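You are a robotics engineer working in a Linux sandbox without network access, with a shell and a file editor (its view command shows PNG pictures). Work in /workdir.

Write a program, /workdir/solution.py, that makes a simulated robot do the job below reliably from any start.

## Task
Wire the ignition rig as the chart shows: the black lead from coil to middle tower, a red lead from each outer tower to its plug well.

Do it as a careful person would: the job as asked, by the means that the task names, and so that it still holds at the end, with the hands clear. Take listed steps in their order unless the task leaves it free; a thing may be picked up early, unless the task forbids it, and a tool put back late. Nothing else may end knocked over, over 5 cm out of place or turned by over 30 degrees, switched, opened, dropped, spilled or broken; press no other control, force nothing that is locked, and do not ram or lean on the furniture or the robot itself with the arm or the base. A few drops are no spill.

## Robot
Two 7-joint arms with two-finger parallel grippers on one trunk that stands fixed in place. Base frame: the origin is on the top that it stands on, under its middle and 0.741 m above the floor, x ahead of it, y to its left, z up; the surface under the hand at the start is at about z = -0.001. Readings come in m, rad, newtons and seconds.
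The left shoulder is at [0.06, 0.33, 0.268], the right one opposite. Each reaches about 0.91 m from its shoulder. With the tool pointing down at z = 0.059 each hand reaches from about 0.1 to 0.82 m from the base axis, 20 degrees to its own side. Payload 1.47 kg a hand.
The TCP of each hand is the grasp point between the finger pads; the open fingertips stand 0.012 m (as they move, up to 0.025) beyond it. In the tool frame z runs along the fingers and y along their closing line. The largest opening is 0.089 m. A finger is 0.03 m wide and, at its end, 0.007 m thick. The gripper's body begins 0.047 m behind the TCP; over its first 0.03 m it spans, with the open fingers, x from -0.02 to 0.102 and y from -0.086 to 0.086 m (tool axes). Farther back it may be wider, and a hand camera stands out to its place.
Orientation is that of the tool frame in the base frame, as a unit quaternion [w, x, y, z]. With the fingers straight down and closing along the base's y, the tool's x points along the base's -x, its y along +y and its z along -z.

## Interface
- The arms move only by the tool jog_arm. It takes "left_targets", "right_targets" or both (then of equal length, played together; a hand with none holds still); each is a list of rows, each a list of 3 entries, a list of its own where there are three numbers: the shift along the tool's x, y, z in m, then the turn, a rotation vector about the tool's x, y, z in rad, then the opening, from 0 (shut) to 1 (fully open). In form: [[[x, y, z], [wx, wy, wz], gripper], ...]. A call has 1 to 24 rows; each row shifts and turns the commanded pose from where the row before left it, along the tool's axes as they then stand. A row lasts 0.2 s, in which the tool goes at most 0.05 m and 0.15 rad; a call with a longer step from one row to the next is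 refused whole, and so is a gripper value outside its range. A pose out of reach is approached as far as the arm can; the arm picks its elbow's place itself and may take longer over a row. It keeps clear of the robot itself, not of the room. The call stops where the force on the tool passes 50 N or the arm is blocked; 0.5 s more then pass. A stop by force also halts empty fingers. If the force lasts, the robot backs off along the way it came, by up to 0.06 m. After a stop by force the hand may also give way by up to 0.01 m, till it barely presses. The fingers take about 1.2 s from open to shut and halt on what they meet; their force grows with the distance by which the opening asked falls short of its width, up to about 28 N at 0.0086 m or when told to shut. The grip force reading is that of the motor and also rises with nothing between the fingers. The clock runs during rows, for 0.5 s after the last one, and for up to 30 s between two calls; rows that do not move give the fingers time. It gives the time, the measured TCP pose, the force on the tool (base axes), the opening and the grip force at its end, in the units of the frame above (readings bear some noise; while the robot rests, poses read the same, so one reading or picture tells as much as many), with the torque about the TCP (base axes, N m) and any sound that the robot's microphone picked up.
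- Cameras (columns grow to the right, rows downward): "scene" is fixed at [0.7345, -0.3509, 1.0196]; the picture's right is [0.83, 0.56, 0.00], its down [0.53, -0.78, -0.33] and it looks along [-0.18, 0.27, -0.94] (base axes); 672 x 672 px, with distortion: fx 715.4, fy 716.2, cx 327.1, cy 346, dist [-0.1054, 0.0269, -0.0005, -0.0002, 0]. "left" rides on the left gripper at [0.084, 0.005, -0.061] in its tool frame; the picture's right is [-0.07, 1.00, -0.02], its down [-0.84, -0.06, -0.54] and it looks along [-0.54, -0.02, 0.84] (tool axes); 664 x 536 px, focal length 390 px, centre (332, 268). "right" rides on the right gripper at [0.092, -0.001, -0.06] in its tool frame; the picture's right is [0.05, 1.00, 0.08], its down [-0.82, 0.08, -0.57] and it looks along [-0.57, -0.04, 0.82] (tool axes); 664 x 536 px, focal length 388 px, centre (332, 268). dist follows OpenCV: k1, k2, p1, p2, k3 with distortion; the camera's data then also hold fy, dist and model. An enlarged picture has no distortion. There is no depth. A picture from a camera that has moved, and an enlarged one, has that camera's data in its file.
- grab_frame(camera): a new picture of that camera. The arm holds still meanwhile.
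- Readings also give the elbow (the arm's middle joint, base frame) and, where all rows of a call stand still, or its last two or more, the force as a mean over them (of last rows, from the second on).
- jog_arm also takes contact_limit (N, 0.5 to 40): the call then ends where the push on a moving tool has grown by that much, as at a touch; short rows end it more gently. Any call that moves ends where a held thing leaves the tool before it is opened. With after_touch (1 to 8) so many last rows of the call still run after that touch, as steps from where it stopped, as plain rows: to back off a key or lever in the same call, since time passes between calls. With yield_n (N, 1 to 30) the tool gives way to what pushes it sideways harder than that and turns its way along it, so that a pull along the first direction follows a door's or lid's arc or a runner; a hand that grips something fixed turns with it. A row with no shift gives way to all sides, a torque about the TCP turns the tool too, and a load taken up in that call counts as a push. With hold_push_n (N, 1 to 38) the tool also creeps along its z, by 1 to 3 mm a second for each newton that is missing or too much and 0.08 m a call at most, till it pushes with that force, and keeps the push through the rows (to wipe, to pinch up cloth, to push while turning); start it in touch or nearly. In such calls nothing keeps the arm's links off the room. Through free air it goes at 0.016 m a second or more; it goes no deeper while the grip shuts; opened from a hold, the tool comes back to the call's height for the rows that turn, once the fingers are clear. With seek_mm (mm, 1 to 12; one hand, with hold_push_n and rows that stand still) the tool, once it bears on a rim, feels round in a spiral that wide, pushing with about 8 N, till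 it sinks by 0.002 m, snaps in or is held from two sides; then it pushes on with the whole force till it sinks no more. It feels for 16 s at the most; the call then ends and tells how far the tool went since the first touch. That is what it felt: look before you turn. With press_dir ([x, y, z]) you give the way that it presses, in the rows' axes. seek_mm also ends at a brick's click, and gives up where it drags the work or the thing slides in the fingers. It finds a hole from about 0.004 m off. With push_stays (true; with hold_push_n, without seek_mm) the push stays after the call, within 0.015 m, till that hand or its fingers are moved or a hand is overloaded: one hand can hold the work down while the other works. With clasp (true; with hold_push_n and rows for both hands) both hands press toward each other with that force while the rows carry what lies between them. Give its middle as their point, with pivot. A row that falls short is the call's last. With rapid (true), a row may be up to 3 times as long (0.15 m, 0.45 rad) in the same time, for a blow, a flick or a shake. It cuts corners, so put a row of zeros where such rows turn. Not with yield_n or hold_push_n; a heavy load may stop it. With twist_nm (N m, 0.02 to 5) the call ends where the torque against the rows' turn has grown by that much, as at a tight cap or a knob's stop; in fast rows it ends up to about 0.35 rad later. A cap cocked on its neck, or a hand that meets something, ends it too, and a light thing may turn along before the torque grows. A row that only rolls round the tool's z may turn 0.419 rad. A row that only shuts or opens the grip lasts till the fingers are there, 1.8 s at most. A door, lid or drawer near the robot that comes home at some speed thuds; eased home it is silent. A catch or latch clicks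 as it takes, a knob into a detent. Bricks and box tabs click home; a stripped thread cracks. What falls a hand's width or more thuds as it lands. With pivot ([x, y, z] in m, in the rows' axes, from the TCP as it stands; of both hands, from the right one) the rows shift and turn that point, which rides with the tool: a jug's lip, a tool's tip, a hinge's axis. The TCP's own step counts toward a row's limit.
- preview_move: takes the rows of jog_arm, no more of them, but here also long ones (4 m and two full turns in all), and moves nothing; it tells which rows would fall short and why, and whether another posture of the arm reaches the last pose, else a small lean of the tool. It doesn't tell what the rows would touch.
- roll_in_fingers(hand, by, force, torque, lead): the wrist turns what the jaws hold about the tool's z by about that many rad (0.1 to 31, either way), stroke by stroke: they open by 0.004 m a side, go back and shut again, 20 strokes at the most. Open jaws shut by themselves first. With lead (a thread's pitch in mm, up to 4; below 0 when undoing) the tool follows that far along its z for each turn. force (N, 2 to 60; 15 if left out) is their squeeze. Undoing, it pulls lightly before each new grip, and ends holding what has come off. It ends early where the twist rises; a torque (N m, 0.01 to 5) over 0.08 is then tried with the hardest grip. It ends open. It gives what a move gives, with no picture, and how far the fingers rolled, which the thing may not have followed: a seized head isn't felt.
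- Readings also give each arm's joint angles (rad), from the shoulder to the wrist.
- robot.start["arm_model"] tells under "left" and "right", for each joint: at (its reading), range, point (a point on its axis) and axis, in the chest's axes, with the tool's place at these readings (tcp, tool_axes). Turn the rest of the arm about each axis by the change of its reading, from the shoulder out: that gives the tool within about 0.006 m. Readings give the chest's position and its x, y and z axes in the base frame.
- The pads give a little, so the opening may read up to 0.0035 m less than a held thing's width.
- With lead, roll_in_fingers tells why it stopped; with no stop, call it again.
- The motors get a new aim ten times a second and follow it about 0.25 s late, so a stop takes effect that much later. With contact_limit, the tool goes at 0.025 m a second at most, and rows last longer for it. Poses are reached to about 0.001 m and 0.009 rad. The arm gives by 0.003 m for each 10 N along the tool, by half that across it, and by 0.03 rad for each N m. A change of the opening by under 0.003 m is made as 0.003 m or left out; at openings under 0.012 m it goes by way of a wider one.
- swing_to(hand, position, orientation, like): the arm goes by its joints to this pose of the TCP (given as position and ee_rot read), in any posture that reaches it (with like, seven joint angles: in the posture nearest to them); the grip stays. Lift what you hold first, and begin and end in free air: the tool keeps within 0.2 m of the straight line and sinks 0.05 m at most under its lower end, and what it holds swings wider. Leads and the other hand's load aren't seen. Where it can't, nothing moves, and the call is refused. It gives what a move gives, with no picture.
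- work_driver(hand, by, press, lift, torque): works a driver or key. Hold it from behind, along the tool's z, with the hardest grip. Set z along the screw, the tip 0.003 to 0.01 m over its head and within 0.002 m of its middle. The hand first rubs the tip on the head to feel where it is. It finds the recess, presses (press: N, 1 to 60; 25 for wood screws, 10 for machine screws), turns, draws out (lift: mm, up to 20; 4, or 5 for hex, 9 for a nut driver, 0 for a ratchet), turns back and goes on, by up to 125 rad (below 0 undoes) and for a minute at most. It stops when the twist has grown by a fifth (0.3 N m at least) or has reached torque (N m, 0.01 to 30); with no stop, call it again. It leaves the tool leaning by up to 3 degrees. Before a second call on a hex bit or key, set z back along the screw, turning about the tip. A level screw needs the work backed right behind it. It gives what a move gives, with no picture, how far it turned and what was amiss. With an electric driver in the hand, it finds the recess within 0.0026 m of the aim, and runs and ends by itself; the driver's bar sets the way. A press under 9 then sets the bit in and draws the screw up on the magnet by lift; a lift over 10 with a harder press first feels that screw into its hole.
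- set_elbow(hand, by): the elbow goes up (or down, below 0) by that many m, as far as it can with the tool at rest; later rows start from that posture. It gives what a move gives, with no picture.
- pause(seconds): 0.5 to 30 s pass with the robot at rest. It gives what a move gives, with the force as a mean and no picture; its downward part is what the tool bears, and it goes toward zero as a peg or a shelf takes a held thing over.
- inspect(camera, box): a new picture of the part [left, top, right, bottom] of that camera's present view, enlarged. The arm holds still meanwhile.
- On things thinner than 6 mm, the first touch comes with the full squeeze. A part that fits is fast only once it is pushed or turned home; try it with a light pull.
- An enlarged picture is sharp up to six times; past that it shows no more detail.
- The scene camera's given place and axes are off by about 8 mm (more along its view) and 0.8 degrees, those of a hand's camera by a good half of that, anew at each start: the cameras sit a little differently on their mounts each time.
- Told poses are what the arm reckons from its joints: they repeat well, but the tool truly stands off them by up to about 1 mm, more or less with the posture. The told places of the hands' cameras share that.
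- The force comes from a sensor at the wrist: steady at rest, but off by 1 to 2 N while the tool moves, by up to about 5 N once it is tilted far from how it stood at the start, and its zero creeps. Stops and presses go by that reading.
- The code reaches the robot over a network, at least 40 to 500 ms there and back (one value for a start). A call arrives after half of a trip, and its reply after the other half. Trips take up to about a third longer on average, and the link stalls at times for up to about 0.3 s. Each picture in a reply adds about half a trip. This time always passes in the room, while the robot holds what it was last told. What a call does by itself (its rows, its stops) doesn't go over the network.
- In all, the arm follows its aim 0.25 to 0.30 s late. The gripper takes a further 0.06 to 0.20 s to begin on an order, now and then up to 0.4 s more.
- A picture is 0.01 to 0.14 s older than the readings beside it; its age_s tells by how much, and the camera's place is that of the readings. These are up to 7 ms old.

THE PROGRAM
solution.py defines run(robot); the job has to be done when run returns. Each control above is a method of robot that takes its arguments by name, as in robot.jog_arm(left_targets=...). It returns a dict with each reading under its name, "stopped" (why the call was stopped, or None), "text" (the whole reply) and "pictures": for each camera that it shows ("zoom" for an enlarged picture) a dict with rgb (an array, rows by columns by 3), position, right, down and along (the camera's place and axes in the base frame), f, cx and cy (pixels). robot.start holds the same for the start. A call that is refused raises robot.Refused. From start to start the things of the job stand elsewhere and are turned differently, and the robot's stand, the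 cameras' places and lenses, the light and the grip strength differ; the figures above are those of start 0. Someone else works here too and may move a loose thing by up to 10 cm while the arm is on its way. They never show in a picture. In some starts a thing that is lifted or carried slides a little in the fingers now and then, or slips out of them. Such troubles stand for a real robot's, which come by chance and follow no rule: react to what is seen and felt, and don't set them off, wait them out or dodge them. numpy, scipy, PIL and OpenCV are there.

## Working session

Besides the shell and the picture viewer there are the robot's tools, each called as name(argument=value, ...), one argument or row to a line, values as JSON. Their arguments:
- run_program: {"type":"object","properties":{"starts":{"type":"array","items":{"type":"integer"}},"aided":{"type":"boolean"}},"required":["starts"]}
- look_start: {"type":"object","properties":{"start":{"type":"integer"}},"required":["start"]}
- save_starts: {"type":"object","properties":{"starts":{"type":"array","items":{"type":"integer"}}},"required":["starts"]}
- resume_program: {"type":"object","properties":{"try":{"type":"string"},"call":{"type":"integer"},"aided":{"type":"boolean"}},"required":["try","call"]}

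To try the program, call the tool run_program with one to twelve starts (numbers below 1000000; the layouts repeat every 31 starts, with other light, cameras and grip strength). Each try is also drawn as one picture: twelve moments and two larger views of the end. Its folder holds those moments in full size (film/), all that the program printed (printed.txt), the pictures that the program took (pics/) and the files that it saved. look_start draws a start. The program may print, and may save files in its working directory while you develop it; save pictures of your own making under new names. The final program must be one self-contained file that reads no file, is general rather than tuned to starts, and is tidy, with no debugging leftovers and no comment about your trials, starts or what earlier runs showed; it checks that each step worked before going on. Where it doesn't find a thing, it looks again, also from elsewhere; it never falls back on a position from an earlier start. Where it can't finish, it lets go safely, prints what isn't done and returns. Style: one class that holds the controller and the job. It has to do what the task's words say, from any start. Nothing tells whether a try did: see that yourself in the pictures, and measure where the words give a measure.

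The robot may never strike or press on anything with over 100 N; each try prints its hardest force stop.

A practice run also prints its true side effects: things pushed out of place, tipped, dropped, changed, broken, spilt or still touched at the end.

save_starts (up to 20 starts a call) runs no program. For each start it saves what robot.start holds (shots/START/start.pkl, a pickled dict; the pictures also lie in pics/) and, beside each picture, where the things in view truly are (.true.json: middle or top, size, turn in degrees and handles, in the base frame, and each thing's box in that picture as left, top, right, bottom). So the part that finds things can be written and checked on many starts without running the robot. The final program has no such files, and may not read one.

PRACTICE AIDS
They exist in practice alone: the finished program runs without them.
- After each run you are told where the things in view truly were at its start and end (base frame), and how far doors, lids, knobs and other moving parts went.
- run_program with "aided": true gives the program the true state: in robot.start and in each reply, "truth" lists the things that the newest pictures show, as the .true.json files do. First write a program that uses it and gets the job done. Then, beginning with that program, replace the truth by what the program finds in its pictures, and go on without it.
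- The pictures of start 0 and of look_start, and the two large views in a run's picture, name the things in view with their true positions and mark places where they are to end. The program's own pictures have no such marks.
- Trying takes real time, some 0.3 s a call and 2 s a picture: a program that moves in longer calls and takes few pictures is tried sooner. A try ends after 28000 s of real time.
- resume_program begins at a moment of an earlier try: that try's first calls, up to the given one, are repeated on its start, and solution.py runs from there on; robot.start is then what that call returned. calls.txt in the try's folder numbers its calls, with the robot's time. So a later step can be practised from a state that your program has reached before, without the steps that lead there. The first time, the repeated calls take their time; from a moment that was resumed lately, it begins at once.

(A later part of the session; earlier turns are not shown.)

```bash
cd /workdir; for d in runs/029_start*; do echo "$d previews $(grep -c preview_move $d/calls.txt) pics $(ls $d/pics/*.png | wc -l)"; done; ls runs/029_start309; head -5 runs/029_start309/calls.txt; grep -n -v "jog_arm\|swing_to" runs/029_start309/calls.txt | awk '{printf "%s | ", $0} END {print ""}' | cut -c1-6000; cat dev/pics.py
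```

```text
runs/029_start300 previews 12 pics 90
runs/029_start301 previews 10 pics 74
runs/029_start302 previews 11 pics 92
runs/029_start304 previews 10 pics 74
runs/029_start305 previews 11 pics 97
runs/029_start306 previews 11 pics 81
runs/029_start307 previews 10 pics 75
runs/029_start308 previews 10 pics 76
runs/029_start309 previews 12 pics 124
runs/029_start310 previews 10 pics 82
runs/029_start311 previews 12 pics 79
runs/029_start312 previews 10 pics 80
calls.txt
film
film.png
pics
printed.txt
solution.py
1 2.2 s jog_arm
2 4.3 s swing_to
3 5.6 s jog_arm
4 7.6 s jog_arm
5 10.7 s swing_to
7:7 12.2 s grab_frame | 10:10 17.0 s grab_frame | 13:13 22.6 s grab_frame | 16:16 26.9 s grab_frame | 19:19 30.9 s grab_frame | 22:22 35.2 s grab_frame | 25:25 40.2 s grab_frame | 28:28 44.4 s grab_frame | 31:31 48.2 s grab_frame | 34:34 51.4 s grab_frame | 37:37 54.9 s grab_frame | 40:40 69.5 s preview_move | 41:41 69.8 s inspect | 52:52 92.6 s inspect | 58:58 100.6 s inspect | 72:72 123.0 s grab_frame | 75:75 128.9 s grab_frame | 78:78 132.3 s grab_frame | 81:81 136.0 s grab_frame | 84:84 151.0 s preview_move | 85:85 151.3 s inspect | 91:91 165.1 s inspect | 106:106 189.0 s grab_frame | 109:109 194.3 s grab_frame | 112:112 197.7 s grab_frame | 115:115 201.1 s grab_frame | 118:118 214.5 s preview_move | 119:119 214.8 s inspect | 130:130 238.0 s inspect | 141:141 254.2 s inspect | 153:153 272.1 s inspect | 171:171 307.5 s grab_frame | 174:174 311.1 s grab_frame | 177:177 314.4 s grab_frame | 180:180 317.8 s grab_frame | 183:183 332.9 s preview_move | 184:184 333.1 s inspect | 195:195 357.1 s inspect | 201:201 365.2 s inspect | 207:207 373.3 s inspect | 213:213 381.4 s inspect | 218:218 388.0 s inspect | 225:225 397.5 s inspect | 231:231 405.6 s inspect | 237:237 413.7 s inspect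 | 243:243 421.8 s inspect | 250:250 431.4 s inspect | 256:256 439.5 s inspect | 273:273 467.3 s grab_frame | 276:276 471.2 s grab_frame | 279:279 474.5 s grab_frame | 282:282 477.9 s grab_frame | 285:285 493.0 s preview_move | 286:286 493.3 s inspect | 292:292 506.6 s inspect | 297:297 513.2 s inspect | 302:302 519.9 s inspect | 307:307 526.5 s inspect | 320:320 547.2 s grab_frame | 323:323 552.9 s grab_frame | 326:326 556.7 s grab_frame | 329:329 560.1 s grab_frame | 332:332 569.0 s grab_frame | 335:335 574.0 s grab_frame | 338:338 577.9 s grab_frame | 341:341 583.4 s grab_frame | 344:344 601.8 s preview_move | 345:345 602.1 s inspect | 352:352 618.6 s inspect | 366:366 641.1 s grab_frame | 369:369 646.9 s grab_frame | 372:372 650.2 s grab_frame | 375:375 653.6 s grab_frame | 378:378 670.0 s preview_move | 379:379 670.2 s inspect | 385:385 682.6 s inspect | 390:390 689.2 s inspect | 407:407 715.3 s grab_frame | 410:410 720.9 s grab_frame | 413:413 724.1 s grab_frame | 416:416 728.2 s grab_frame | 419:419 735.8 s grab_frame | 422:422 741.4 s grab_frame | 425:425 745.7 s grab_frame | 428:428 751.1 s grab_frame | 431:431 768.9 s preview_move | 432:432 769.1 s inspect | 439:439 785.5 s inspect | 444:444 792.1 s inspect | 458:458 813.7 s grab_frame | 461:461 817.8 s grab_frame | 464:464 822.8 s grab_frame | 467:467 826.8 s grab_frame | 470:470 841.9 s preview_move | 471:471 842.2 s inspect | 477:477 856.1 s inspect | 482:482 862.8 s inspect | 495:495 883.2 s grab_frame | 498:498 888.7 s grab_frame | 501:501 892.7 s grab_frame | 504:504 896.0 s grab_frame | 507:507 904.1 s grab_frame | 510:510 909.1 s grab_frame | 513:513 913.4 s grab_frame | 516:516 919.2 s grab_frame | 519:519 944.1 s preview_move | 520:520 944.4 s inspect | 533:533 968.8 s grab_frame | 536:536 974.3 s grab_frame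 | 539:539 977.7 s grab_frame | 542:542 981.1 s grab_frame | 545:545 989.0 s grab_frame | 548:548 994.7 s grab_frame | 551:551 998.9 s grab_frame | 554:554 1004.4 s grab_frame | 557:557 1027.8 s preview_move | 558:558 1028.0 s inspect | 565:565 1045.5 s inspect | 571:571 1053.6 s inspect | 585:585 1076.5 s grab_frame | 588:588 1080.5 s grab_frame | 591:591 1083.9 s grab_frame | 594:594 1087.4 s grab_frame | 597:597 1103.2 s preview_move | 598:598 1103.5 s inspect | 604:604 1117.4 s inspect | 609:609 1124.0 s inspect | 614:614 1130.7 s inspect | 619:619 1137.3 s inspect | 632:632 1158.1 s grab_frame | 635:635 1162.0 s grab_frame | 638:638 1165.4 s grab_frame | 641:641 1168.8 s grab_frame | 
"""pics.py cols scale run n,n,n"""
import sys,glob,cv2,common
n=int(sys.argv[1]); sc=float(sys.argv[2]); ims=[]
for k in sys.argv[4].split(','):
    f=glob.glob(f'/workdir/runs/{sys.argv[3]}/pics/{int(k):03d}_*.png')[0]
    im=cv2.resize(cv2.imread(f)[...,::-1],None,fx=sc,fy=sc,interpolation=cv2.INTER_AREA if sc<1 else cv2.INTER_CUBIC)
    cv2.putText(im,k,(3,14),0,.5,(0,255,0),1); ims.append(im)
common.grid(ims,n,'/workdir/view/m.png')
```

View /workdir/runs/029_start309/film.png

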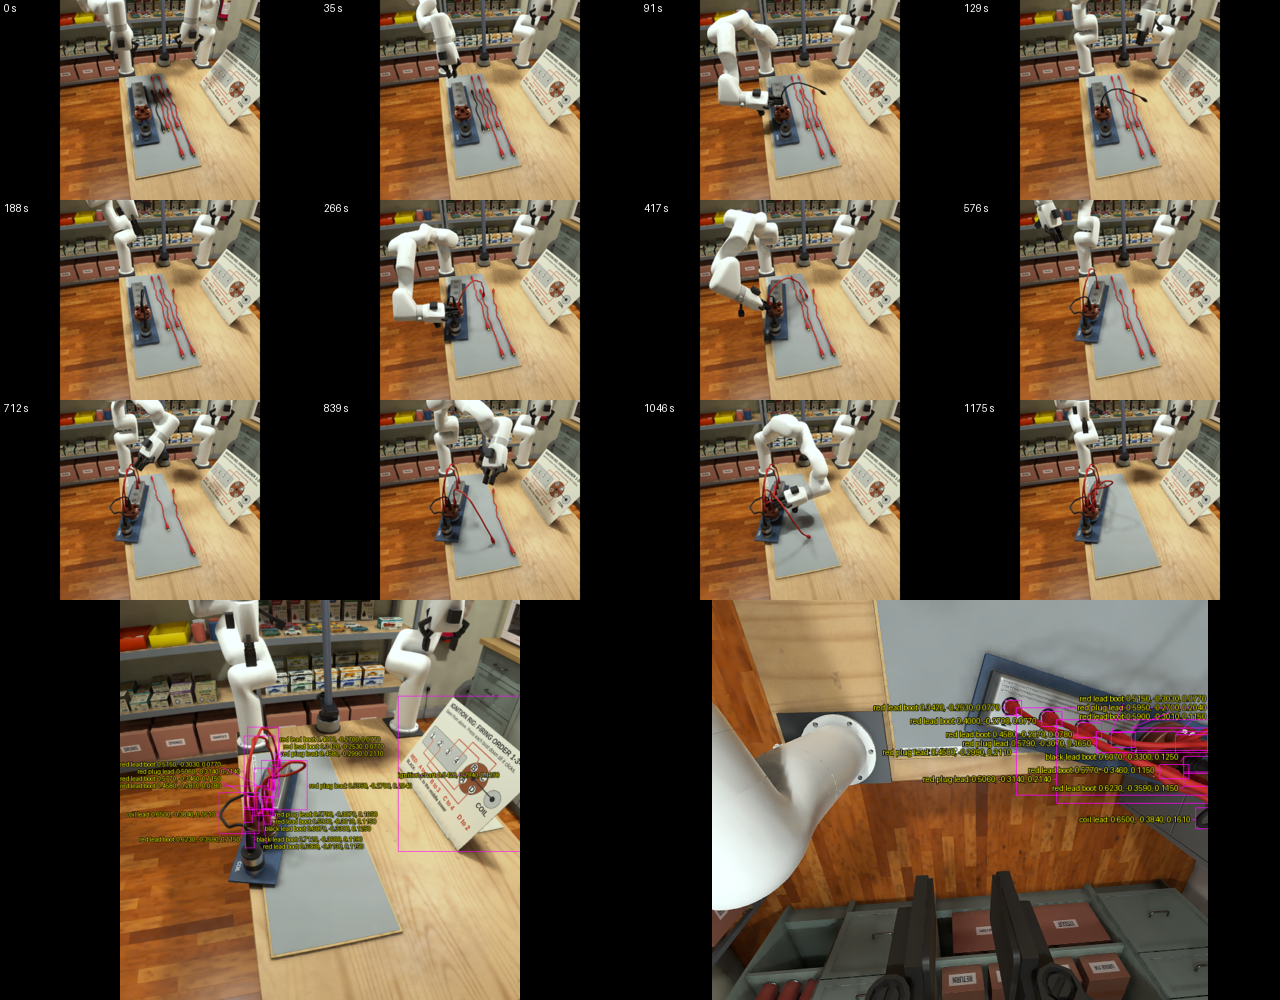

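```bash
cd /workdir; sed -n 100,285p runs/029_start309/calls.txt | awk '{printf "%s:%s %s | ", $1,$2,$4} END {print ""}'; ls runs/029_start309/pics | grep png | head -60 | tr '\n' ' '; ls runs/029_start309/film
```

```text
100:178.2 jog_arm | 101:179.9 jog_arm | 102:181.1 jog_arm | 103:184.2 jog_arm | 104:187.5 swing_to | 105:188.7 jog_arm | 106:189.0 grab_frame | 107:191.9 swing_to | 108:194.0 jog_arm | 109:194.3 grab_frame | 110:196.1 swing_to | 111:197.4 jog_arm | 112:197.7 grab_frame | 113:199.6 swing_to | 114:200.8 jog_arm | 115:201.1 grab_frame | 116:213.0 swing_to | 117:214.2 jog_arm | 118:214.5 preview_move | 119:214.8 inspect | 120:216.9 jog_arm | 121:219.6 jog_arm | 122:221.2 jog_arm | 123:223.1 jog_arm | 124:224.7 jog_arm | 125:226.3 jog_arm | 126:227.8 jog_arm | 127:230.6 jog_arm | 128:236.3 jog_arm | 129:237.7 jog_arm | 130:238.0 inspect | 131:239.6 jog_arm | 132:241.1 jog_arm | 133:242.6 jog_arm | 134:244.1 jog_arm | 135:245.5 jog_arm | 136:247.0 jog_arm | 137:248.4 jog_arm | 138:249.9 jog_arm | 139:251.5 jog_arm | 140:254.0 jog_arm | 141:254.2 inspect | 142:255.9 jog_arm | 143:257.3 jog_arm | 144:258.8 jog_arm | 145:260.2 jog_arm | 146:261.6 jog_arm | 147:263.1 jog_arm | 148:264.5 jog_arm | 149:266.0 jog_arm | 150:267.4 jog_arm | 151:269.1 jog_arm | 152:271.8 jog_arm | 153:272.1 inspect | 154:273.7 jog_arm | 155:275.3 jog_arm | 156:276.7 jog_arm | 157:278.2 jog_arm | 158:279.6 jog_arm | 159:281.1 jog_arm | 160:282.5 jog_arm | 161:284.0 jog_arm | 162:285.4 jog_arm | 163:287.1 jog_arm | 164:289.7 jog_arm | 165:295.5 jog_arm | 166:298.9 jog_arm | 167:300.2 jog_arm | 168:302.6 jog_arm | 169:305.9 swing_to | 170:307.2 jog_arm | 171:307.5 grab_frame | 172:309.6 swing_to | 173:310.8 jog_arm | 174:311.1 grab_frame | 175:312.9 swing_to | 176:314.1 jog_arm | 177:314.4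 grab_frame | 178:316.2 swing_to | 179:317.5 jog_arm | 180:317.8 grab_frame | 181:330.1 swing_to | 182:332.6 jog_arm | 183:332.9 preview_move | 184:333.1 inspect | 185:335.1 jog_arm | 186:337.5 jog_arm | 187:339.2 jog_arm | 188:341.0 jog_arm | 189:342.9 jog_arm | 190:344.9 jog_arm | 191:346.6 jog_arm | 192:349.5 jog_arm | 193:355.1 jog_arm | 194:356.8 jog_arm | 195:357.1 inspect | 196:358.8 jog_arm | 197:360.2 jog_arm | 198:361.6 jog_arm | 199:363.3 jog_arm | 200:364.9 jog_arm | 201:365.2 inspect | 202:366.8 jog_arm | 203:368.3 jog_arm | 204:369.7 jog_arm | 205:371.4 jog_arm | 206:373.0 jog_arm | 207:373.3 inspect | 208:374.9 jog_arm | 209:376.4 jog_arm | 210:377.8 jog_arm | 211:379.4 jog_arm | 212:381.1 jog_arm | 213:381.4 inspect | 214:383.0 jog_arm | 215:384.5 jog_arm | 216:386.1 jog_arm | 217:387.8 jog_arm | 218:388.0 inspect | 219:389.7 jog_arm | 220:391.1 jog_arm | 221:392.6 jog_arm | 222:394.0 jog_arm | 223:395.6 jog_arm | 224:397.3 jog_arm | 225:397.5 inspect | 226:399.2 jog_arm | 227:400.6 jog_arm | 228:402.1 jog_arm | 229:403.7 jog_arm | 230:405.3 jog_arm | 231:405.6 inspect | 232:407.2 jog_arm | 233:408.7 jog_arm | 234:410.1 jog_arm | 235:411.8 jog_arm | 236:413.4 jog_arm | 237:413.7 inspect | 238:415.3 jog_arm | 239:416.8 jog_arm | 240:418.2 jog_arm | 241:419.9 jog_arm | 242:421.5 jog_arm | 243:421.8 inspect | 244:423.5 jog_arm | 245:425.0 jog_arm | 246:426.4 jog_arm | 247:427.9 jog_arm | 248:429.5 jog_arm | 249:431.1 jog_arm | 250:431.4 inspect | 251:433.0 jog_arm | 252:434.5 jog_arm | 253:435.9 jog_arm | 254:437.6 jog_arm | 255:439.2 jog_arm | 256:439.5 inspect | 257:441.1 jog_arm | 258:442.6 jog_arm | 259:444.0 jog_arm | 260:445.5 jog_arm | 261:446.9 jog_arm | 262:448.3 jog_arm | 263:449.8 jog_arm | 264:451.2 jog_arm | 265:452.7 jog_arm | 266:454.1 jog_arm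 | 267:455.6 jog_arm | 268:457.2 jog_arm | 269:458.9 jog_arm | 270:462.0 jog_arm | 271:465.8 swing_to | 272:467.0 jog_arm | 273:467.3 grab_frame | 274:469.7 swing_to | 275:471.0 jog_arm | 276:471.2 grab_frame | 277:473.0 swing_to | 278:474.3 jog_arm | 279:474.5 grab_frame | 280:476.4 swing_to | 281:477.7 jog_arm | 282:477.9 grab_frame | 283:490.3 swing_to | 284:492.7 jog_arm | 285:493.0 preview_move | 
000_left.png 000_right.png 000_scene.png 009_right.png 013_right.png 017_right.png 020_right.png 024_right.png 028_right.png 032_right.png 035_right.png 039_right.png 042_right.png 046_right.png 051_zoom.png 066_zoom.png 073_zoom.png 091_right.png 095_right.png 098_right.png 102_right.png 107_zoom.png 114_zoom.png 132_right.png 135_right.png 139_right.png 142_right.png 147_zoom.png 160_zoom.png 172_zoom.png 185_zoom.png 205_right.png 208_right.png 211_right.png 215_right.png 219_zoom.png 232_zoom.png 238_zoom.png 244_zoom.png 251_zoom.png 256_zoom.png 264_zoom.png 270_zoom.png 276_zoom.png 283_zoom.png 290_zoom.png 297_zoom.png 315_right.png 318_right.png 321_right.png 324_right.png 329_zoom.png 335_zoom.png 340_zoom.png 346_zoom.png 351_zoom.png 365_right.png 368_right.png 371_right.png 374_right.png 00_0s.png
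01_35s.png
02_91s.png
03_129s.png
04_188s.png
05_266s.png
06_417s.png
07_576s.png
08_712s.png
09_839s.png
10_1046s.png
11_1175s.png
```

```bash
cd /workdir/dev; python pics.py 3 0.7 029_start309 132,142,147,160,172,185,205,208,215
```

```text
(no output)
```

View /workdir/view/m.png

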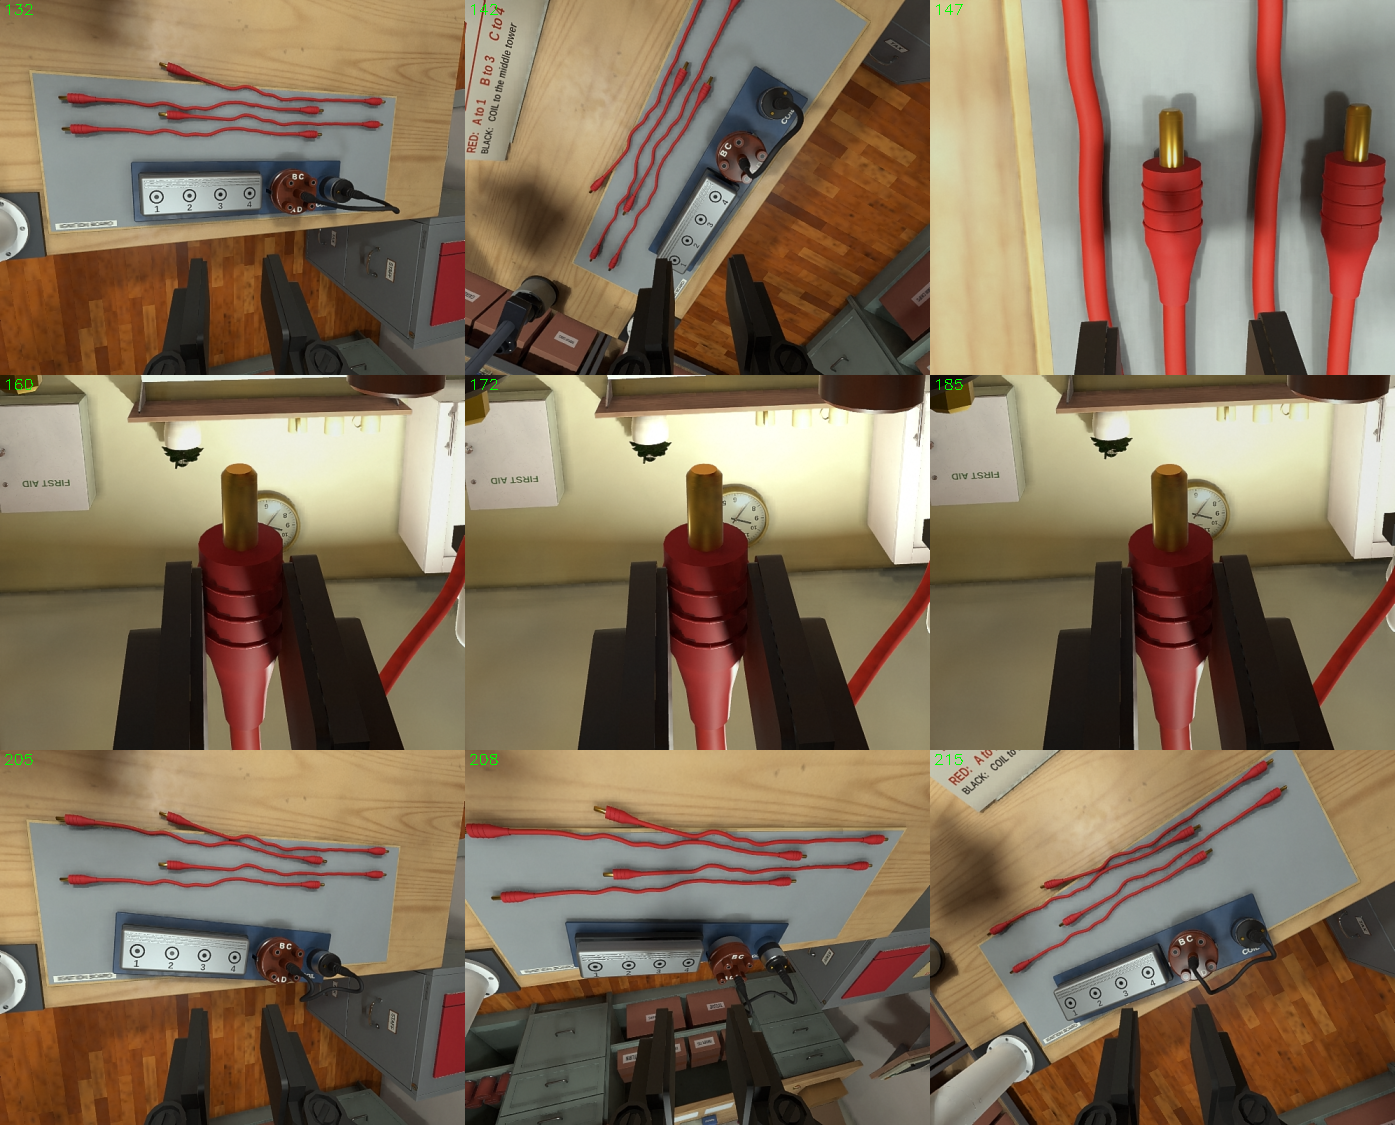

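```bash
cd /workdir; python - <<'E'
import cv2,numpy as np
fs=['04_188s','05_266s','06_417s','07_576s']
ims=[cv2.resize(cv2.imread(f'runs/029_start309/film/{f}.png')[200:560,60:420],None,fx=2,fy=2,interpolation=cv2.INTER_CUBIC) for f in fs]
cv2.imwrite('view/m.png',np.vstack([np.hstack(ims[:2]),np.hstack(ims[2:])]))
E
ls dev; cat dev/mk.py; cat dev/run_full.py
```

```text
ba0.py
ba1.py
base.py
coarse.py
common.py
dry.py
ed.py
emu.py
gdata.py
handm.py
harness.py
mk.py
mkcache.py
odd.sh
off.py
pics.py
prof.py
replay.py
rooms.py
run_calib.py
run_chart.py
run_first.py
run_full.py
run_ins.py
run_pick.py
run_picks.py
say.sh
show.py
surveys.py
t2.py
t_blue.py
t_cc.py
t_depth.py
t_flat.py
t_follow.py
t_spot.py
t_spot2.py
t_tip.py
tags.py
tboots.py
tbr.py
tchart.py
tconf.py
tends.py
tfollow.py
tg2.py
tg3.py
tg4.py
tg5.py
tgauge.py
tplan.py
tplan2.py
tplate.py
tseat.py
tshove.py
ttint.py
ttrace.py
two.sh
vbr.py
vconf.py
vtrace.py
"""mk.py script [run call]: build solution.py, optionally with the state of an earlier run at a call"""
import sys,glob,pickle,base64,zlib,numpy as np
out=''.join(open(f).read() for f in sorted(glob.glob('/workdir/src/*.py')))+open('/workdir/dev/harness.py').read()
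if len(sys.argv)>2:
    run,call=sys.argv[2],int(sys.argv[3])
    L=[l for l in pickle.load(open(f'/workdir/runs/{run}/log.pkl','rb')) if l['call']<=call]
    st=pickle.load(open(f'/workdir/runs/{run}/start.pkl','rb'))
    pics={k:{**p,'rgb':np.zeros_like(p['rgb'])} for k,p in st['pictures'].items()}
    plans=[l['plan'] for l in L if 'plan' in l]
    out+='\nSAVED=%r\n'%base64.b64encode(zlib.compress(pickle.dumps((L[-1]['state'],pics,plans[-1] if plans else None,call))))
    out+='''
def restore(cls,robot):
    import base64,zlib
    state,pics,plan,call=pickle.loads(zlib.decompress(base64.b64decode(SAVED)))
    robot.start['pictures']=pics
    j=cls(robot); vars(j).update(pickle.loads(state)); j.ncall=call
    return j,plan
'''
out+=open('/workdir/dev/'+sys.argv[1]).read()
open('/workdir/solution.py','w').write(out)
def run(robot):
    j=Dev(robot)
    try: j.work()
    finally: j.dump()
```

View /workdir/view/m.png

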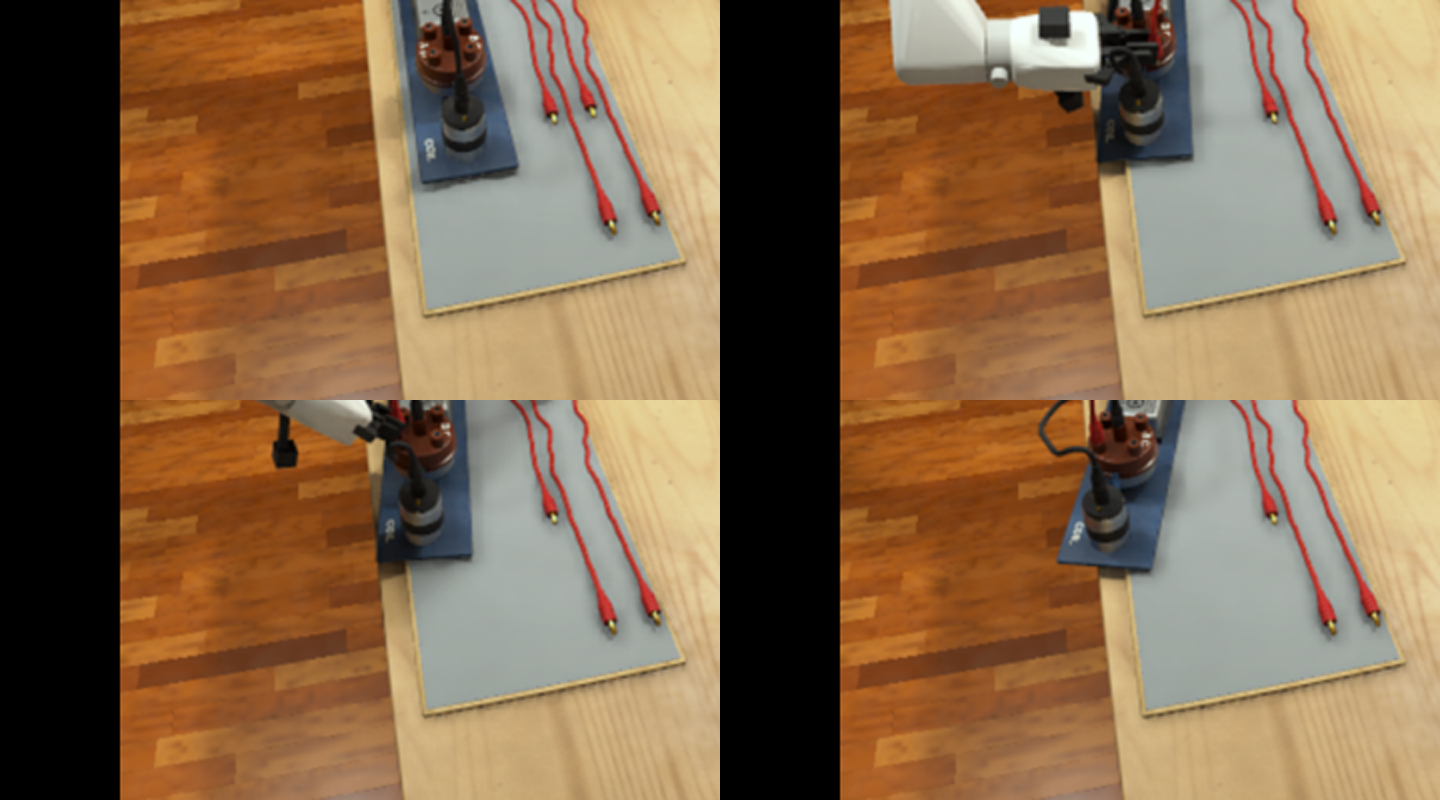

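```bash
cd /workdir; cat dev/harness.py; cat > dev/peek.py <<'E'
import numpy as np
def run(robot):
    s=robot.start
    for h in ('left','right'):
        print(h,s[h+'_position'],s[h+'_ee_rot'],s[h+'_contact_force'],s[h+'_joint angles'],s[h+'_grip_width'])
    print(s.get('stopped'), s.get('heard'))
    r=robot.grab_frame(camera='scene')
    for t in r.get('truth',[]):
        if 'red' not in str(t.get('name')): print({k:v for k,v in t.items() if k in('name','middle','turn','turned')})
E
cp dev/peek.py solution.py
```

```text
# ======================= development harness =======================
import pickle, time
class Dev(IgnitionJob):
    def __init__(self, robot):
        self.log=[]; self.t0=time.time(); self.tag='start'; self.ncall=0; self.out=open('say.txt','w')
        pickle.dump(dict(robot.start),open('start.pkl','wb'))
        super().__init__(robot)
    def say(self,*a):
        print(f"[{self.ncall} t={self.now['t']:.0f} r={time.time()-self.t0:.0f} c={time.process_time():.0f}]",*a,file=self.out,flush=True)
    def call(self, control, **k):
        try: o=super().call(control,**k)
        except self.robot.Refused as e:
            self.say('REFUSED',control,e); raise
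        self.ncall+=1
        if hasattr(self,'pg'):
            g,goal,F=self.pg; p,R=self.pose(); F=self.reading('contact_force')-F
            W=R@g.axes; self.trace.append('%.1f,%.1f,%.1f:%.0f,%.0f,%.0f'%(*((p+R@g.face-goal)*[1e3,1e3,0]@W)[:2],(p+R@g.face-goal)[2]*1e3,*(F*[1,1,0]@W)[:2],F[2]))
        if o.get('stopped') or o.get('heard') not in(None,'snap'): self.say(control,'STOP' if o.get('stopped') else '',str(o.get('stopped'))[:110],'| heard',o.get('heard'),'F',self.reading('contact_force'),'at',self.rr(self.pose()[0]))
        if control=='swing_to' and np.abs(self.reading('joint angles')-k['like']).max()>.35: self.say('SWING DIFFERS',np.round(k['like'],2),self.reading('joint angles'))
        for name,p in (o.get('pictures') or {}).items():
            self.log.append(dict(call=self.ncall,tag=self.tag,name=name,cam=k.get('camera'),pic={a:b for a,b in p.items() if a!='rgb'},truth=o.get('truth'),pose=self.pose(),q=self.reading('joint angles'),width=float(self.reading('grip_width')),state=self.state()))
        return o
    def note(self,kind,**k): self.log.append(dict(kind=kind,call=self.ncall,pose=self.pose(),q=self.reading('joint angles'),width=float(self.reading('grip_width')),state=self.state(),**k))
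    def mm(self,v): return np.round(np.asarray(v)*1000,1).tolist()
    def rr(self,v): return np.round(self.to_rig(v)*1000).astype(int).tolist()
    def state(self):
        return pickle.dumps({k:v for k,v in vars(self).items() if k not in('robot','now','log','t0','tag','ncall','out','views')})
    def dump(self):
        pickle.dump(self.log,open('log.pkl','wb'))
    def scene(self,P=None,size=.6):
        tag,self.tag=self.tag,'scene'
        v=self.as_view(self.robot.start['pictures']['scene']); H,W=v.rgb.shape[:2]
        q,d=self.project(v,self.from_rig((0,.05,.12)) if P is None else P); r=min(size/2*v.focal[0]/d,H/2-1,W/2-1); q=np.clip(q,r,np.array([W,H])-r)
        o=self.call('inspect',camera='scene',box=[int(x) for x in(q[0]-r,q[1]-r,q[0]+r,q[1]+r)]); self.tag=tag; return o
    def calibrate(self):
        self.tag='calib'; ok=super().calibrate()
        self.say('calib',ok,self.hand,self.mm(self.rig_origin),round(np.degrees(bearing(self.rig_axes[:,0])),2),self.mm(self.mount_error.get(self.hand,0)))
        t=[x for l in self.log for x in (l.get('truth') or []) if x['name']=='ignition rig']
        if t: self.say('  rig err',self.mm(self.rig_origin-[*t[0]['centre'][:2],t[0]['foot_top_z'][0]]))
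        return ok
    def spot_chart(self,view):
        s=super().spot_chart(view); self.say('chart',s and (self.rr(self.stand[0]),round(float(self.stand[1]),2)),[(self.rr(np.array(x['centre'])),x['yaw'],x['tilt']) for x in self.now.get('truth') or [] if 'chart' in x['name']]); return s
    def match_figures(self,*a):
        m=super().match_figures(*a); self.say(m.argmax(1)+1,m.max(1).round(2)); return m
    def read_chart(self):
        self.tag='chart'; return super().read_chart()
    def set_grip(self,o):
        super().set_grip(o)
        if self.tag=='cc': self.say('cc grip',self.reading('grip_width'),self.reading('contact_force'),self.reading('joint angles')); self.picture(); self.scene(self.pose()[0]-.1*UP,.8)
    def carry_chart(self,*a):
        self.tag='cc'; self.note('cc',args=a); super().carry_chart(*a); self.say('carried chart'); self.scene(self.pose()[0]-.1*UP,.8); self.tag='chart'
    def follow_rig(self):
        o=self.rig_origin; super().follow_rig()
        if length(o-self.rig_origin)>1e-6: self.say('RIG MOVED',self.mm(self.rig_origin-o))
    def look_round(self,boot):
        self.say('LOOK ROUND',boot.colour,self.rr(boot.face)); return super().look_round(boot)
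    def take_stock(self):
        n=set(self.plugged); super().take_stock()
        if n!=set(self.plugged): self.say('CAME OUT',n-set(self.plugged))
    def true_boot(self,P):
        t=[x for x in self.now.get('truth') or [] if 'boot' in x['name']]
        return min(t,key=lambda x:length(x['centre']-P)) if t else None
    def plan(self,choices,refused=()):
        self.note('plan',choices=choices); p=super().plan(choices,refused); r=self.rr
        self.say('PLAN',p.socket,r(p.boot.face),'c%.1f'%p.cost,'g%.0f/%.1f/%.0f'%(np.degrees(p.draft[1]),*p.draft[2:4]*1e3),'r%.0f'%np.degrees(p.draft[4]),'side%.0f'%np.degrees(wrapped(p.side-bearing(self.rig_axes[:,0]))),'' if p.boot.tied else r(p.landing)[:2])
        return p
    def can_follow(self,poses):
        ok=super().can_follow(poses)
        if not ok or self.ncall<45: self.say('preview',ok,self.now['text'][:200])
        return ok
    def press(self,grip,goal):
        p,R=self.pose(); at=np.round((p+R@grip.face-goal)@R@grip.axes*1e3,1).tolist(); self.trace=[]; self.pg=(grip,goal,self.reading('contact_force')); r=super().press(grip,goal); t=self.trace; del self.trace,self.pg
        self.say('press',r[0],at,'%.1f'%(r[1]*1e3),*(t if not r[0] else [len(t),t[0],t[-3] if len(t)>2 else ''])); return r

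    def way_clear(self,*a):
        s=super().way_clear(*a)
        if length(s)>1e-4: self.say('shove',self.mm(s@self.rig_axes))
        return s
    def pick(self,plan,boot):
        self.tag='pick'; self.note('pick',plan=plan,boot=boot); ok=super().pick(plan,boot); w=self.reading('grip_width')
        (ok and .0155<w<.0175) or self.say('odd width' if ok else 'PICK FAILED',w); self.tag='picked'; self.picture(); return ok
    def carry(self,plan):
        self.tag='carry'; ok=super().carry(plan); ok or self.say('CARRY FAILED',self.reading('grip_width'),'dq %.2f'%abs(self.reading('joint angles')-plan.postures[-2]).max()); return ok
    def plug(self,plan):
        self.tag='plug'; self.note('plug',plan=plan); ok=super().plug(plan); p,R=self.pose()
        self.say('PLUGGED' if ok else 'PLUG FAILED',plan.socket); return ok
    def survey(self,*a):
        self.tag='survey'; return super().survey(*a)
    def free_ends(self,boots,colour,tied):
        B,sure=super().free_ends(boots,colour,tied); self.dump()
        self.say('free',colour,tied,len(B),'' if sure else 'UNSURE',*[(self.rr(self.middle(b)),'t%d'%np.degrees(np.arccos(-b.axis[2])),'%.2f/%.2f'%(b.body,b.pin)) for b in B if tied or not self.lies_flat(b)],'TRUE',[(x['name'][0],self.rr(np.array(x['centre'])),x['tilt']) for x in self.now.get('truth') or [] if 'boot' in x['name'] and 2<x['tilt']<87])
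        return B,sure
    def confirm(self,boot):
        self.tag='confirm'; self.note('confirm',boot=boot); b=super().confirm(boot); t=self.true_boot(boot.face); self.tag='pick'
        self.say('confirm',b and ('moved',self.mm(self.middle(b)-self.middle(boot)),'%.2f/%.2f'%(b.body,b.pin),'t%d'%np.degrees(np.arccos(-b.axis[2]))),t and ('err',self.mm(self.middle(b or boot)-t['centre']),t['tilt'])); return b
    def gauge(self,grip,colour):
        self.tag='gauge'; g=super().gauge(grip,colour); p,R=self.pose(); t=self.true_boot(p); self.tag='plug'
        self.say('gauge',g and (self.mm((g.face-grip.face)@grip.axes),'%.0fdeg %.2f/%.2f'%(np.degrees((g.axes[:,2]@grip.axes)[0]),g.body,g.pin)),t and g and ('err',self.mm((g.face-.012*g.axes[:,2]-R.T@(t['centre']-p))@grip.axes),'tilt',t['tilt'])); return g
    def let_go(self,*a,**k):
        r=super().let_go(*a,**k); self.scene(); return r
```

resume_program(
  try="029_start309",
  call=127,
  aided=true,
)

```text
start 309: the program ran to its end; ended at 231 s after 1 calls; force stops 0; side effects: ig red3 lead b is still touched; picture: runs/030_start309/film.png
truly, at the start (base frame, m): coil lead middle [0.549, -0.172, 0.005]; black lead boot middle [0.389, -0.172, 0.009], turned 93.0 degrees; black lead boot middle [0.709, -0.17, 0.009], turned -93.0 degrees; red plug lead middle [0.464, -0.145, 0.005]; red lead boot middle [0.223, -0.146, 0.009], turned -96.0 degrees; red lead boot middle [0.704, -0.143, 0.009], turned -101.0 degrees; red plug lead middle [0.633, -0.117, 0.005]; red lead boot middle [0.393, -0.118, 0.009], turned -109.0 degrees; red lead boot middle [0.873, -0.115, 0.009], turned 107.0 degrees; red plug lead middle [0.463, -0.091, 0.005]; red lead boot middle [0.223, -0.092,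 0.009], turned -96.0 degrees; red lead boot middle [0.703, -0.089, 0.009], turned -101.0 degrees; red plug lead middle [0.633, -0.063, 0.005]; red lead boot middle [0.393, -0.064, 0.009], turned -109.0 degrees; red lead boot middle [0.873, -0.061, 0.009], turned 107.0 degrees; ignition rig middle [0.549, -0.267, 0.057], turned 0.0 degrees
truly, at the end (base frame, m): coil lead middle [0.687, -0.265, 0.211]; black lead boot middle [0.744, -0.266, 0.119], turned -159.0 degrees; black lead boot middle [0.634, -0.267, 0.125], turned -96.0 degrees; red plug lead middle [0.464, -0.144, 0.005]; red lead boot middle [0.223, -0.146, 0.009], turned -110.0 degrees; red lead boot middle [0.704, -0.143, 0.009], turned -90.0 degrees; red plug lead middle [0.633, -0.116, 0.005]; red lead boot middle [0.393, -0.114, 0.009], turned -140.0 degrees; red lead boot middle [0.873, -0.115, 0.009], turned -133.0 degrees; red plug lead middle [0.534, -0.117, 0.063]; red lead boot middle [0.306, -0.091, 0.01], turned -78.0 degrees; red lead boot middle [0.744, -0.19, 0.133], turned 135.0 degrees; red plug lead middle [0.633, -0.058, 0.005]; red lead boot middle [0.396, -0.025, 0.002], turned -41.0 degrees; red lead boot middle [0.873, -0.061, 0.009], turned 91.0 degrees; ignition board middle [0.549, -0.195, -0.003], turned 0.0 degrees
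left [0.2494, 0.2996, 0.4] [0.0, 0.001, 1.0, -0.002] [0.1, 0.1, -0.4] [0.749, -0.967, -0.25, 2.227, -0.209, 1.859, -2.599] 0.0887
right [0.7365, -0.1847, 0.1559] [0.025, 0.956, -0.281, 0.082] [0.2, -0.4, -0.9] [0.19, 0.764, 0.094, 1.178, -0.216, 1.093, 0.916] 0.0168
None None
{'name': 'coil lead'}
{'name': 'black lead boot'}
{'name': 'black lead boot'}
{'name': 'ignition board'}
```

resume_program(
  try="029_start309",
  call=128,
  aided=true,
)

```text
start 309: the program ran to its end; ended at 237 s after 1 calls; force stops 0; side effects: ig red3 lead b is still touched; ig coil lead is still touched; picture: runs/031_start309/film.png
truly, at the start (base frame, m): coil lead middle [0.549, -0.172, 0.005]; black lead boot middle [0.389, -0.172, 0.009], turned 93.0 degrees; black lead boot middle [0.709, -0.17, 0.009], turned -93.0 degrees; red plug lead middle [0.464, -0.145, 0.005]; red lead boot middle [0.223, -0.146, 0.009], turned -96.0 degrees; red lead boot middle [0.704, -0.143, 0.009], turned -101.0 degrees; red plug lead middle [0.633, -0.117, 0.005]; red lead boot middle [0.393, -0.118, 0.009], turned -109.0 degrees; red lead boot middle [0.873, -0.115, 0.009], turned 107.0 degrees; red plug lead middle [0.463, -0.091, 0.005]; red lead boot middle [0.223, -0.092, 0.009], turned -96.0 degrees; red lead boot middle [0.703, -0.089, 0.009], turned -101.0 degrees; red plug lead middle [0.633, -0.063, 0.005]; red lead boot middle [0.393, -0.064, 0.009], turned -109.0 degrees; red lead boot middle [0.873, -0.061, 0.009], turned 107.0 degrees; ignition rig middle [0.549, -0.267, 0.057], turned 0.0 degrees
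truly, at the end (base frame, m): coil lead middle [0.651, -0.342, 0.174]; black lead boot middle [0.709, -0.315, 0.119], turned -174.0 degrees; black lead boot middle [0.6, -0.303, 0.125], turned -104.0 degrees; red plug lead middle [0.464, -0.144, 0.005]; red lead boot middle [0.223, -0.146, 0.009], turned 93.0 degrees; red lead boot middle [0.704, -0.143, 0.009], turned -90.0 degrees; red plug lead middle [0.633, -0.116, 0.005]; red lead boot middle [0.393, -0.114, 0.009], turned -108.0 degrees; red lead boot middle [0.873, -0.115, 0.009], turned -144.0 degrees; red plug lead middle [0.565, -0.204, 0.196]; red lead boot middle [0.457, -0.113, 0.027], turned -4.0 degrees; red lead boot middle [0.659, -0.31, 0.17], turned -90.0 degrees; red plug lead middle [0.633, -0.058, 0.005]; red lead boot middle [0.396, -0.025, 0.002], turned -42.0 degrees; red lead boot middle [0.873, -0.061, 0.009], turned 91.0 degrees; ignition rig middle [0.515, -0.293, 0.057], turned -7.0 degrees
left [0.2493, 0.2997, 0.4] [0.0, 0.001, 1.0, -0.002] [-0.1, 0.2, -0.6] [0.749, -0.967, -0.25, 2.227, -0.209, 1.859, -2.599] 0.0887
right [0.6594, -0.3326, 0.1801] [-0.455, 0.543, -0.538, -0.456] [-0.1, -1.1, 1.4] [-0.536, 0.937, 0.201, 1.26, 1.056, 1.717, 0.911] 0.0168
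None None
{'name': 'coil lead'}
{'name': 'black lead boot'}
{'name': 'black lead boot'}
{'name': 'ignition rig'}
```

```bash
cd /workdir; cat src/*.py > solution.py; cat dev/common.py dev/tplan2.py dev/off.py dev/ed.py; ls -d runs/02[2-9]* | tr '\n' ' '; nproc; cat runs/029_start309/pics/147_zoom.json
```

```text
import cv2, numpy as np, pickle, json, glob, os
def starts():
    return sorted(int(os.path.basename(p)) for p in glob.glob('/workdir/shots/*') if os.path.exists(p+'/start.pkl'))
def load(i): return pickle.load(open(f'/workdir/shots/{i}/start.pkl','rb'))
def truth(i,cam='scene'): return json.load(open(f'/workdir/shots/{i}/pics/000_{cam}.true.json'))['things']
def project(p,P):
    P=np.asarray(P,float); d=P-p['position']
    x=d@np.array(p['right']); y=d@np.array(p['down']); z=d@np.array(p['along'])
    x=x/z;y=y/z
    if p.get('dist') is not None:
        k1,k2,p1,p2,k3=p['dist']; r=x*x+y*y; g=1+k1*r+k2*r*r+k3*r**3
        x,y=x*g+2*p1*x*y+p2*(r+2*x*x), y*g+p1*(r+2*y*y)+2*p2*x*y
    return np.stack([p['cx']+p['f']*x,p['cy']+p.get('fy',p['f'])*y],-1)
def rect(p,o,u,v,nu,nv):
    a,b=np.meshgrid(np.arange(nu),np.arange(nv))
    P=np.array(o)+a[...,None]*np.array(u)+b[...,None]*np.array(v)
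    m=project(p,P).astype(np.float32)
    return cv2.remap(p['rgb'],m[...,0],m[...,1],cv2.INTER_CUBIC)
def grid(ims,n,path):
    h=max(i.shape[0] for i in ims); w=max(i.shape[1] for i in ims)
    out=np.zeros((h*((len(ims)+n-1)//n),w*n,3),np.uint8)
    for k,i in enumerate(ims):
        if i.ndim==2: i=np.dstack([i]*3)
        out[k//n*h:k//n*h+i.shape[0],k%n*w:k%n*w+i.shape[1]]=i
    cv2.imwrite(path,out[...,::-1])
def pic(path):
    path=path.replace('.png','')
    p={k:(np.array(v) if isinstance(v,list) else v) for k,v in json.load(open(path+'.json')).items()}
    p['rgb']=cv2.imread(path+'.png')[...,::-1].copy(); return p
def ray(p,uv):
    d=p['along']+p['right']*(uv[0]-p['cx'])/p['f']+p['down']*(uv[1]-p['cy'])/p.get('fy',p['f']); return d/np.linalg.norm(d)
from tboots import *
W=dict(A='1',B='3',C='4',D='2',middle='coil',coil='middle')
for r in sys.argv[1:]:
    L,SS=surveys(r); C=pickle.load(open(f'/workdir/runs/{r}/boots.pkl','rb')); o1=[]; LL=log_of(r)
    for ls in SS:
        js,vs=zip(*[tinted(r,L,l) for l in ls[:4]]); j=js[-1]; j.views=list(vs); P=list(j.plugged)
        if len(P)%2:
            B=C[ls[0]['call']]
            for b in B: b.crook=np.inf; b.urgency=0
            b=j.free_ends(B,j.plugged[P[-1]],P[-1])[0][0]
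            old=[l['plan'] for l in LL if l.get('kind')=='plug' and 0<l['call']-ls[-1]['call']<20]
            br=lambda p:float((j.take_cost(b,p.places[:1],p.axes[:1])-j.pose_cost(p.places[:1],p.axes[:1]))[0]+3*j.brushing(b,*j.arm_balls(p.postures[:1]))[0])
            if old and br(old[0])<1: continue
            p=j.plan([(b,W[P[-1]])])
            print(r,ls[0]['call'],P[-1],(j.to_rig(b.face)*1e3).round(),(b.axis@j.rig_axes).round(1),'old brush',old and round(br(old[0]),1),'new c%.1f brush %.1f'%(p.cost,br(p)),'g%.0f/%.1f/%.0f'%(np.degrees(p.draft[1]),*p.draft[2:4]*1e3),'r%.0f'%np.degrees(p.draft[4]),'side%.0f'%np.degrees(wrapped(p.side-bearing(j.rig_axes[:,0]))),flush=True)
"""offline access to the program's methods on logged runs"""
import sys, glob, pickle, os, types, numpy as np, cv2
sys.path.insert(0,'/workdir/dev')
import common
src=''.join(open(f).read() for f in sorted(glob.glob('/workdir/src/*.py')))
S=types.ModuleType('S'); exec(compile(src,'/workdir/view/all.py','exec'),S.__dict__); open('/workdir/view/all.py','w').write(src)
globals().update({k:v for k,v in S.__dict__.items() if not k.startswith('__')})
np.set_printoptions(precision=3,suppress=True,linewidth=170)
class FakeRobot:
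    class Refused(Exception): pass
    def __init__(s,start): s.start=start
def job_for(run,entry=None):
    n=int(run.rstrip('/').split('start')[-1])
    p=f'/workdir/runs/{run}/start.pkl'
    st=pickle.load(open(p,'rb')) if os.path.exists(p) else common.load(n%31)
    j=S.IgnitionJob(FakeRobot(st))
    if entry is not None:
        vars(j).update(pickle.loads(entry['state']))
        j.now[j.hand+'_joint angles']=entry['q']; j.now[j.hand+'_position']=entry['pose'][0]
        j.now[j.hand+'_ee_rot']=np.roll(S.Rotation.from_matrix(entry['pose'][1]).as_quat(),1); j.now[j.hand+'_grip_width']=entry['width']
    return j
def log_of(run):
    L=pickle.load(open(f'/workdir/runs/{run}/log.pkl','rb'))
    files=sorted((f for f in glob.glob(f'/workdir/runs/{run}/pics/*.png') if not os.path.basename(f).startswith('000_')),key=lambda f:int(os.path.basename(f).split('_')[0]))
    P=[l for l in L if 'pic' in l]
    for l in P:
        if 'file' in l: l['file']=f'/workdir/runs/{run}/'+l['file']
    if P and 'file' not in P[0]:
        files=files[len(files)-len(P):]
        for l,f in zip(P,files): l['file']=f
    return L
def view_of(j,l,correct=True):
    v=j.as_view({**l['pic'],'rgb':cv2.imread(l['file'])[...,::-1].copy()})
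    return j.corrected(v,j.mount_error.get(j.hand,np.zeros(6))) if correct and l['cam']!='scene' else v
def sub(f,a,b):
    p='/workdir/'+(f if '/' in f else 'src/'+f); s=open(p).read(); assert s.count(a)==1,(f,a[:60],s.count(a)); open(p,'w').write(s.replace(a,b))
def meth(f,name,new):
    """replace a whole method"""
    import re
    p='/workdir/'+(f if '/' in f else 'src/'+f); s=open(p).read()
    m=re.search(r'(    @staticmethod\n)?    def '+name+r'\(.*?(?=\n    (def |@|# ---)|\Z)',s,re.S); assert m,name
    tail=s[m.end():]
    open(p,'w').write(s[:m.start()]+new.rstrip('\n')+('\n' if tail else '\n\n')+tail if new else s[:m.start()]+tail.lstrip('\n'))
runs/022_start100 runs/022_start101 runs/022_start102 runs/022_start103 runs/022_start104 runs/022_start106 runs/022_start107 runs/022_start108 runs/022_start110 runs/022_start111 runs/027_start212 runs/027_start243 runs/027_start26 runs/028_start100 runs/028_start205 runs/028_start208 runs/028_start211 runs/028_start212 runs/028_start213 runs/028_start221 runs/028_start222 runs/028_start228 runs/028_start229 runs/028_start237 runs/028_start250 runs/029_start300 runs/029_start301 runs/029_start302 runs/029_start304 runs/029_start305 runs/029_start306 runs/029_start307 runs/029_start308 runs/029_start309 runs/029_start310 runs/029_start311 runs/029_start312 2
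{"position": [0.7589, -0.0842, 0.1636], "right": [-0.0078, -0.9985, 0.0542], "down": [-0.9607, 0.0226, 0.2767], "along": [-0.2775, -0.0498, -0.9595], "f": 802.1, "cx": 354.1, "cy": 223.7, "age_s": 0.026}
```

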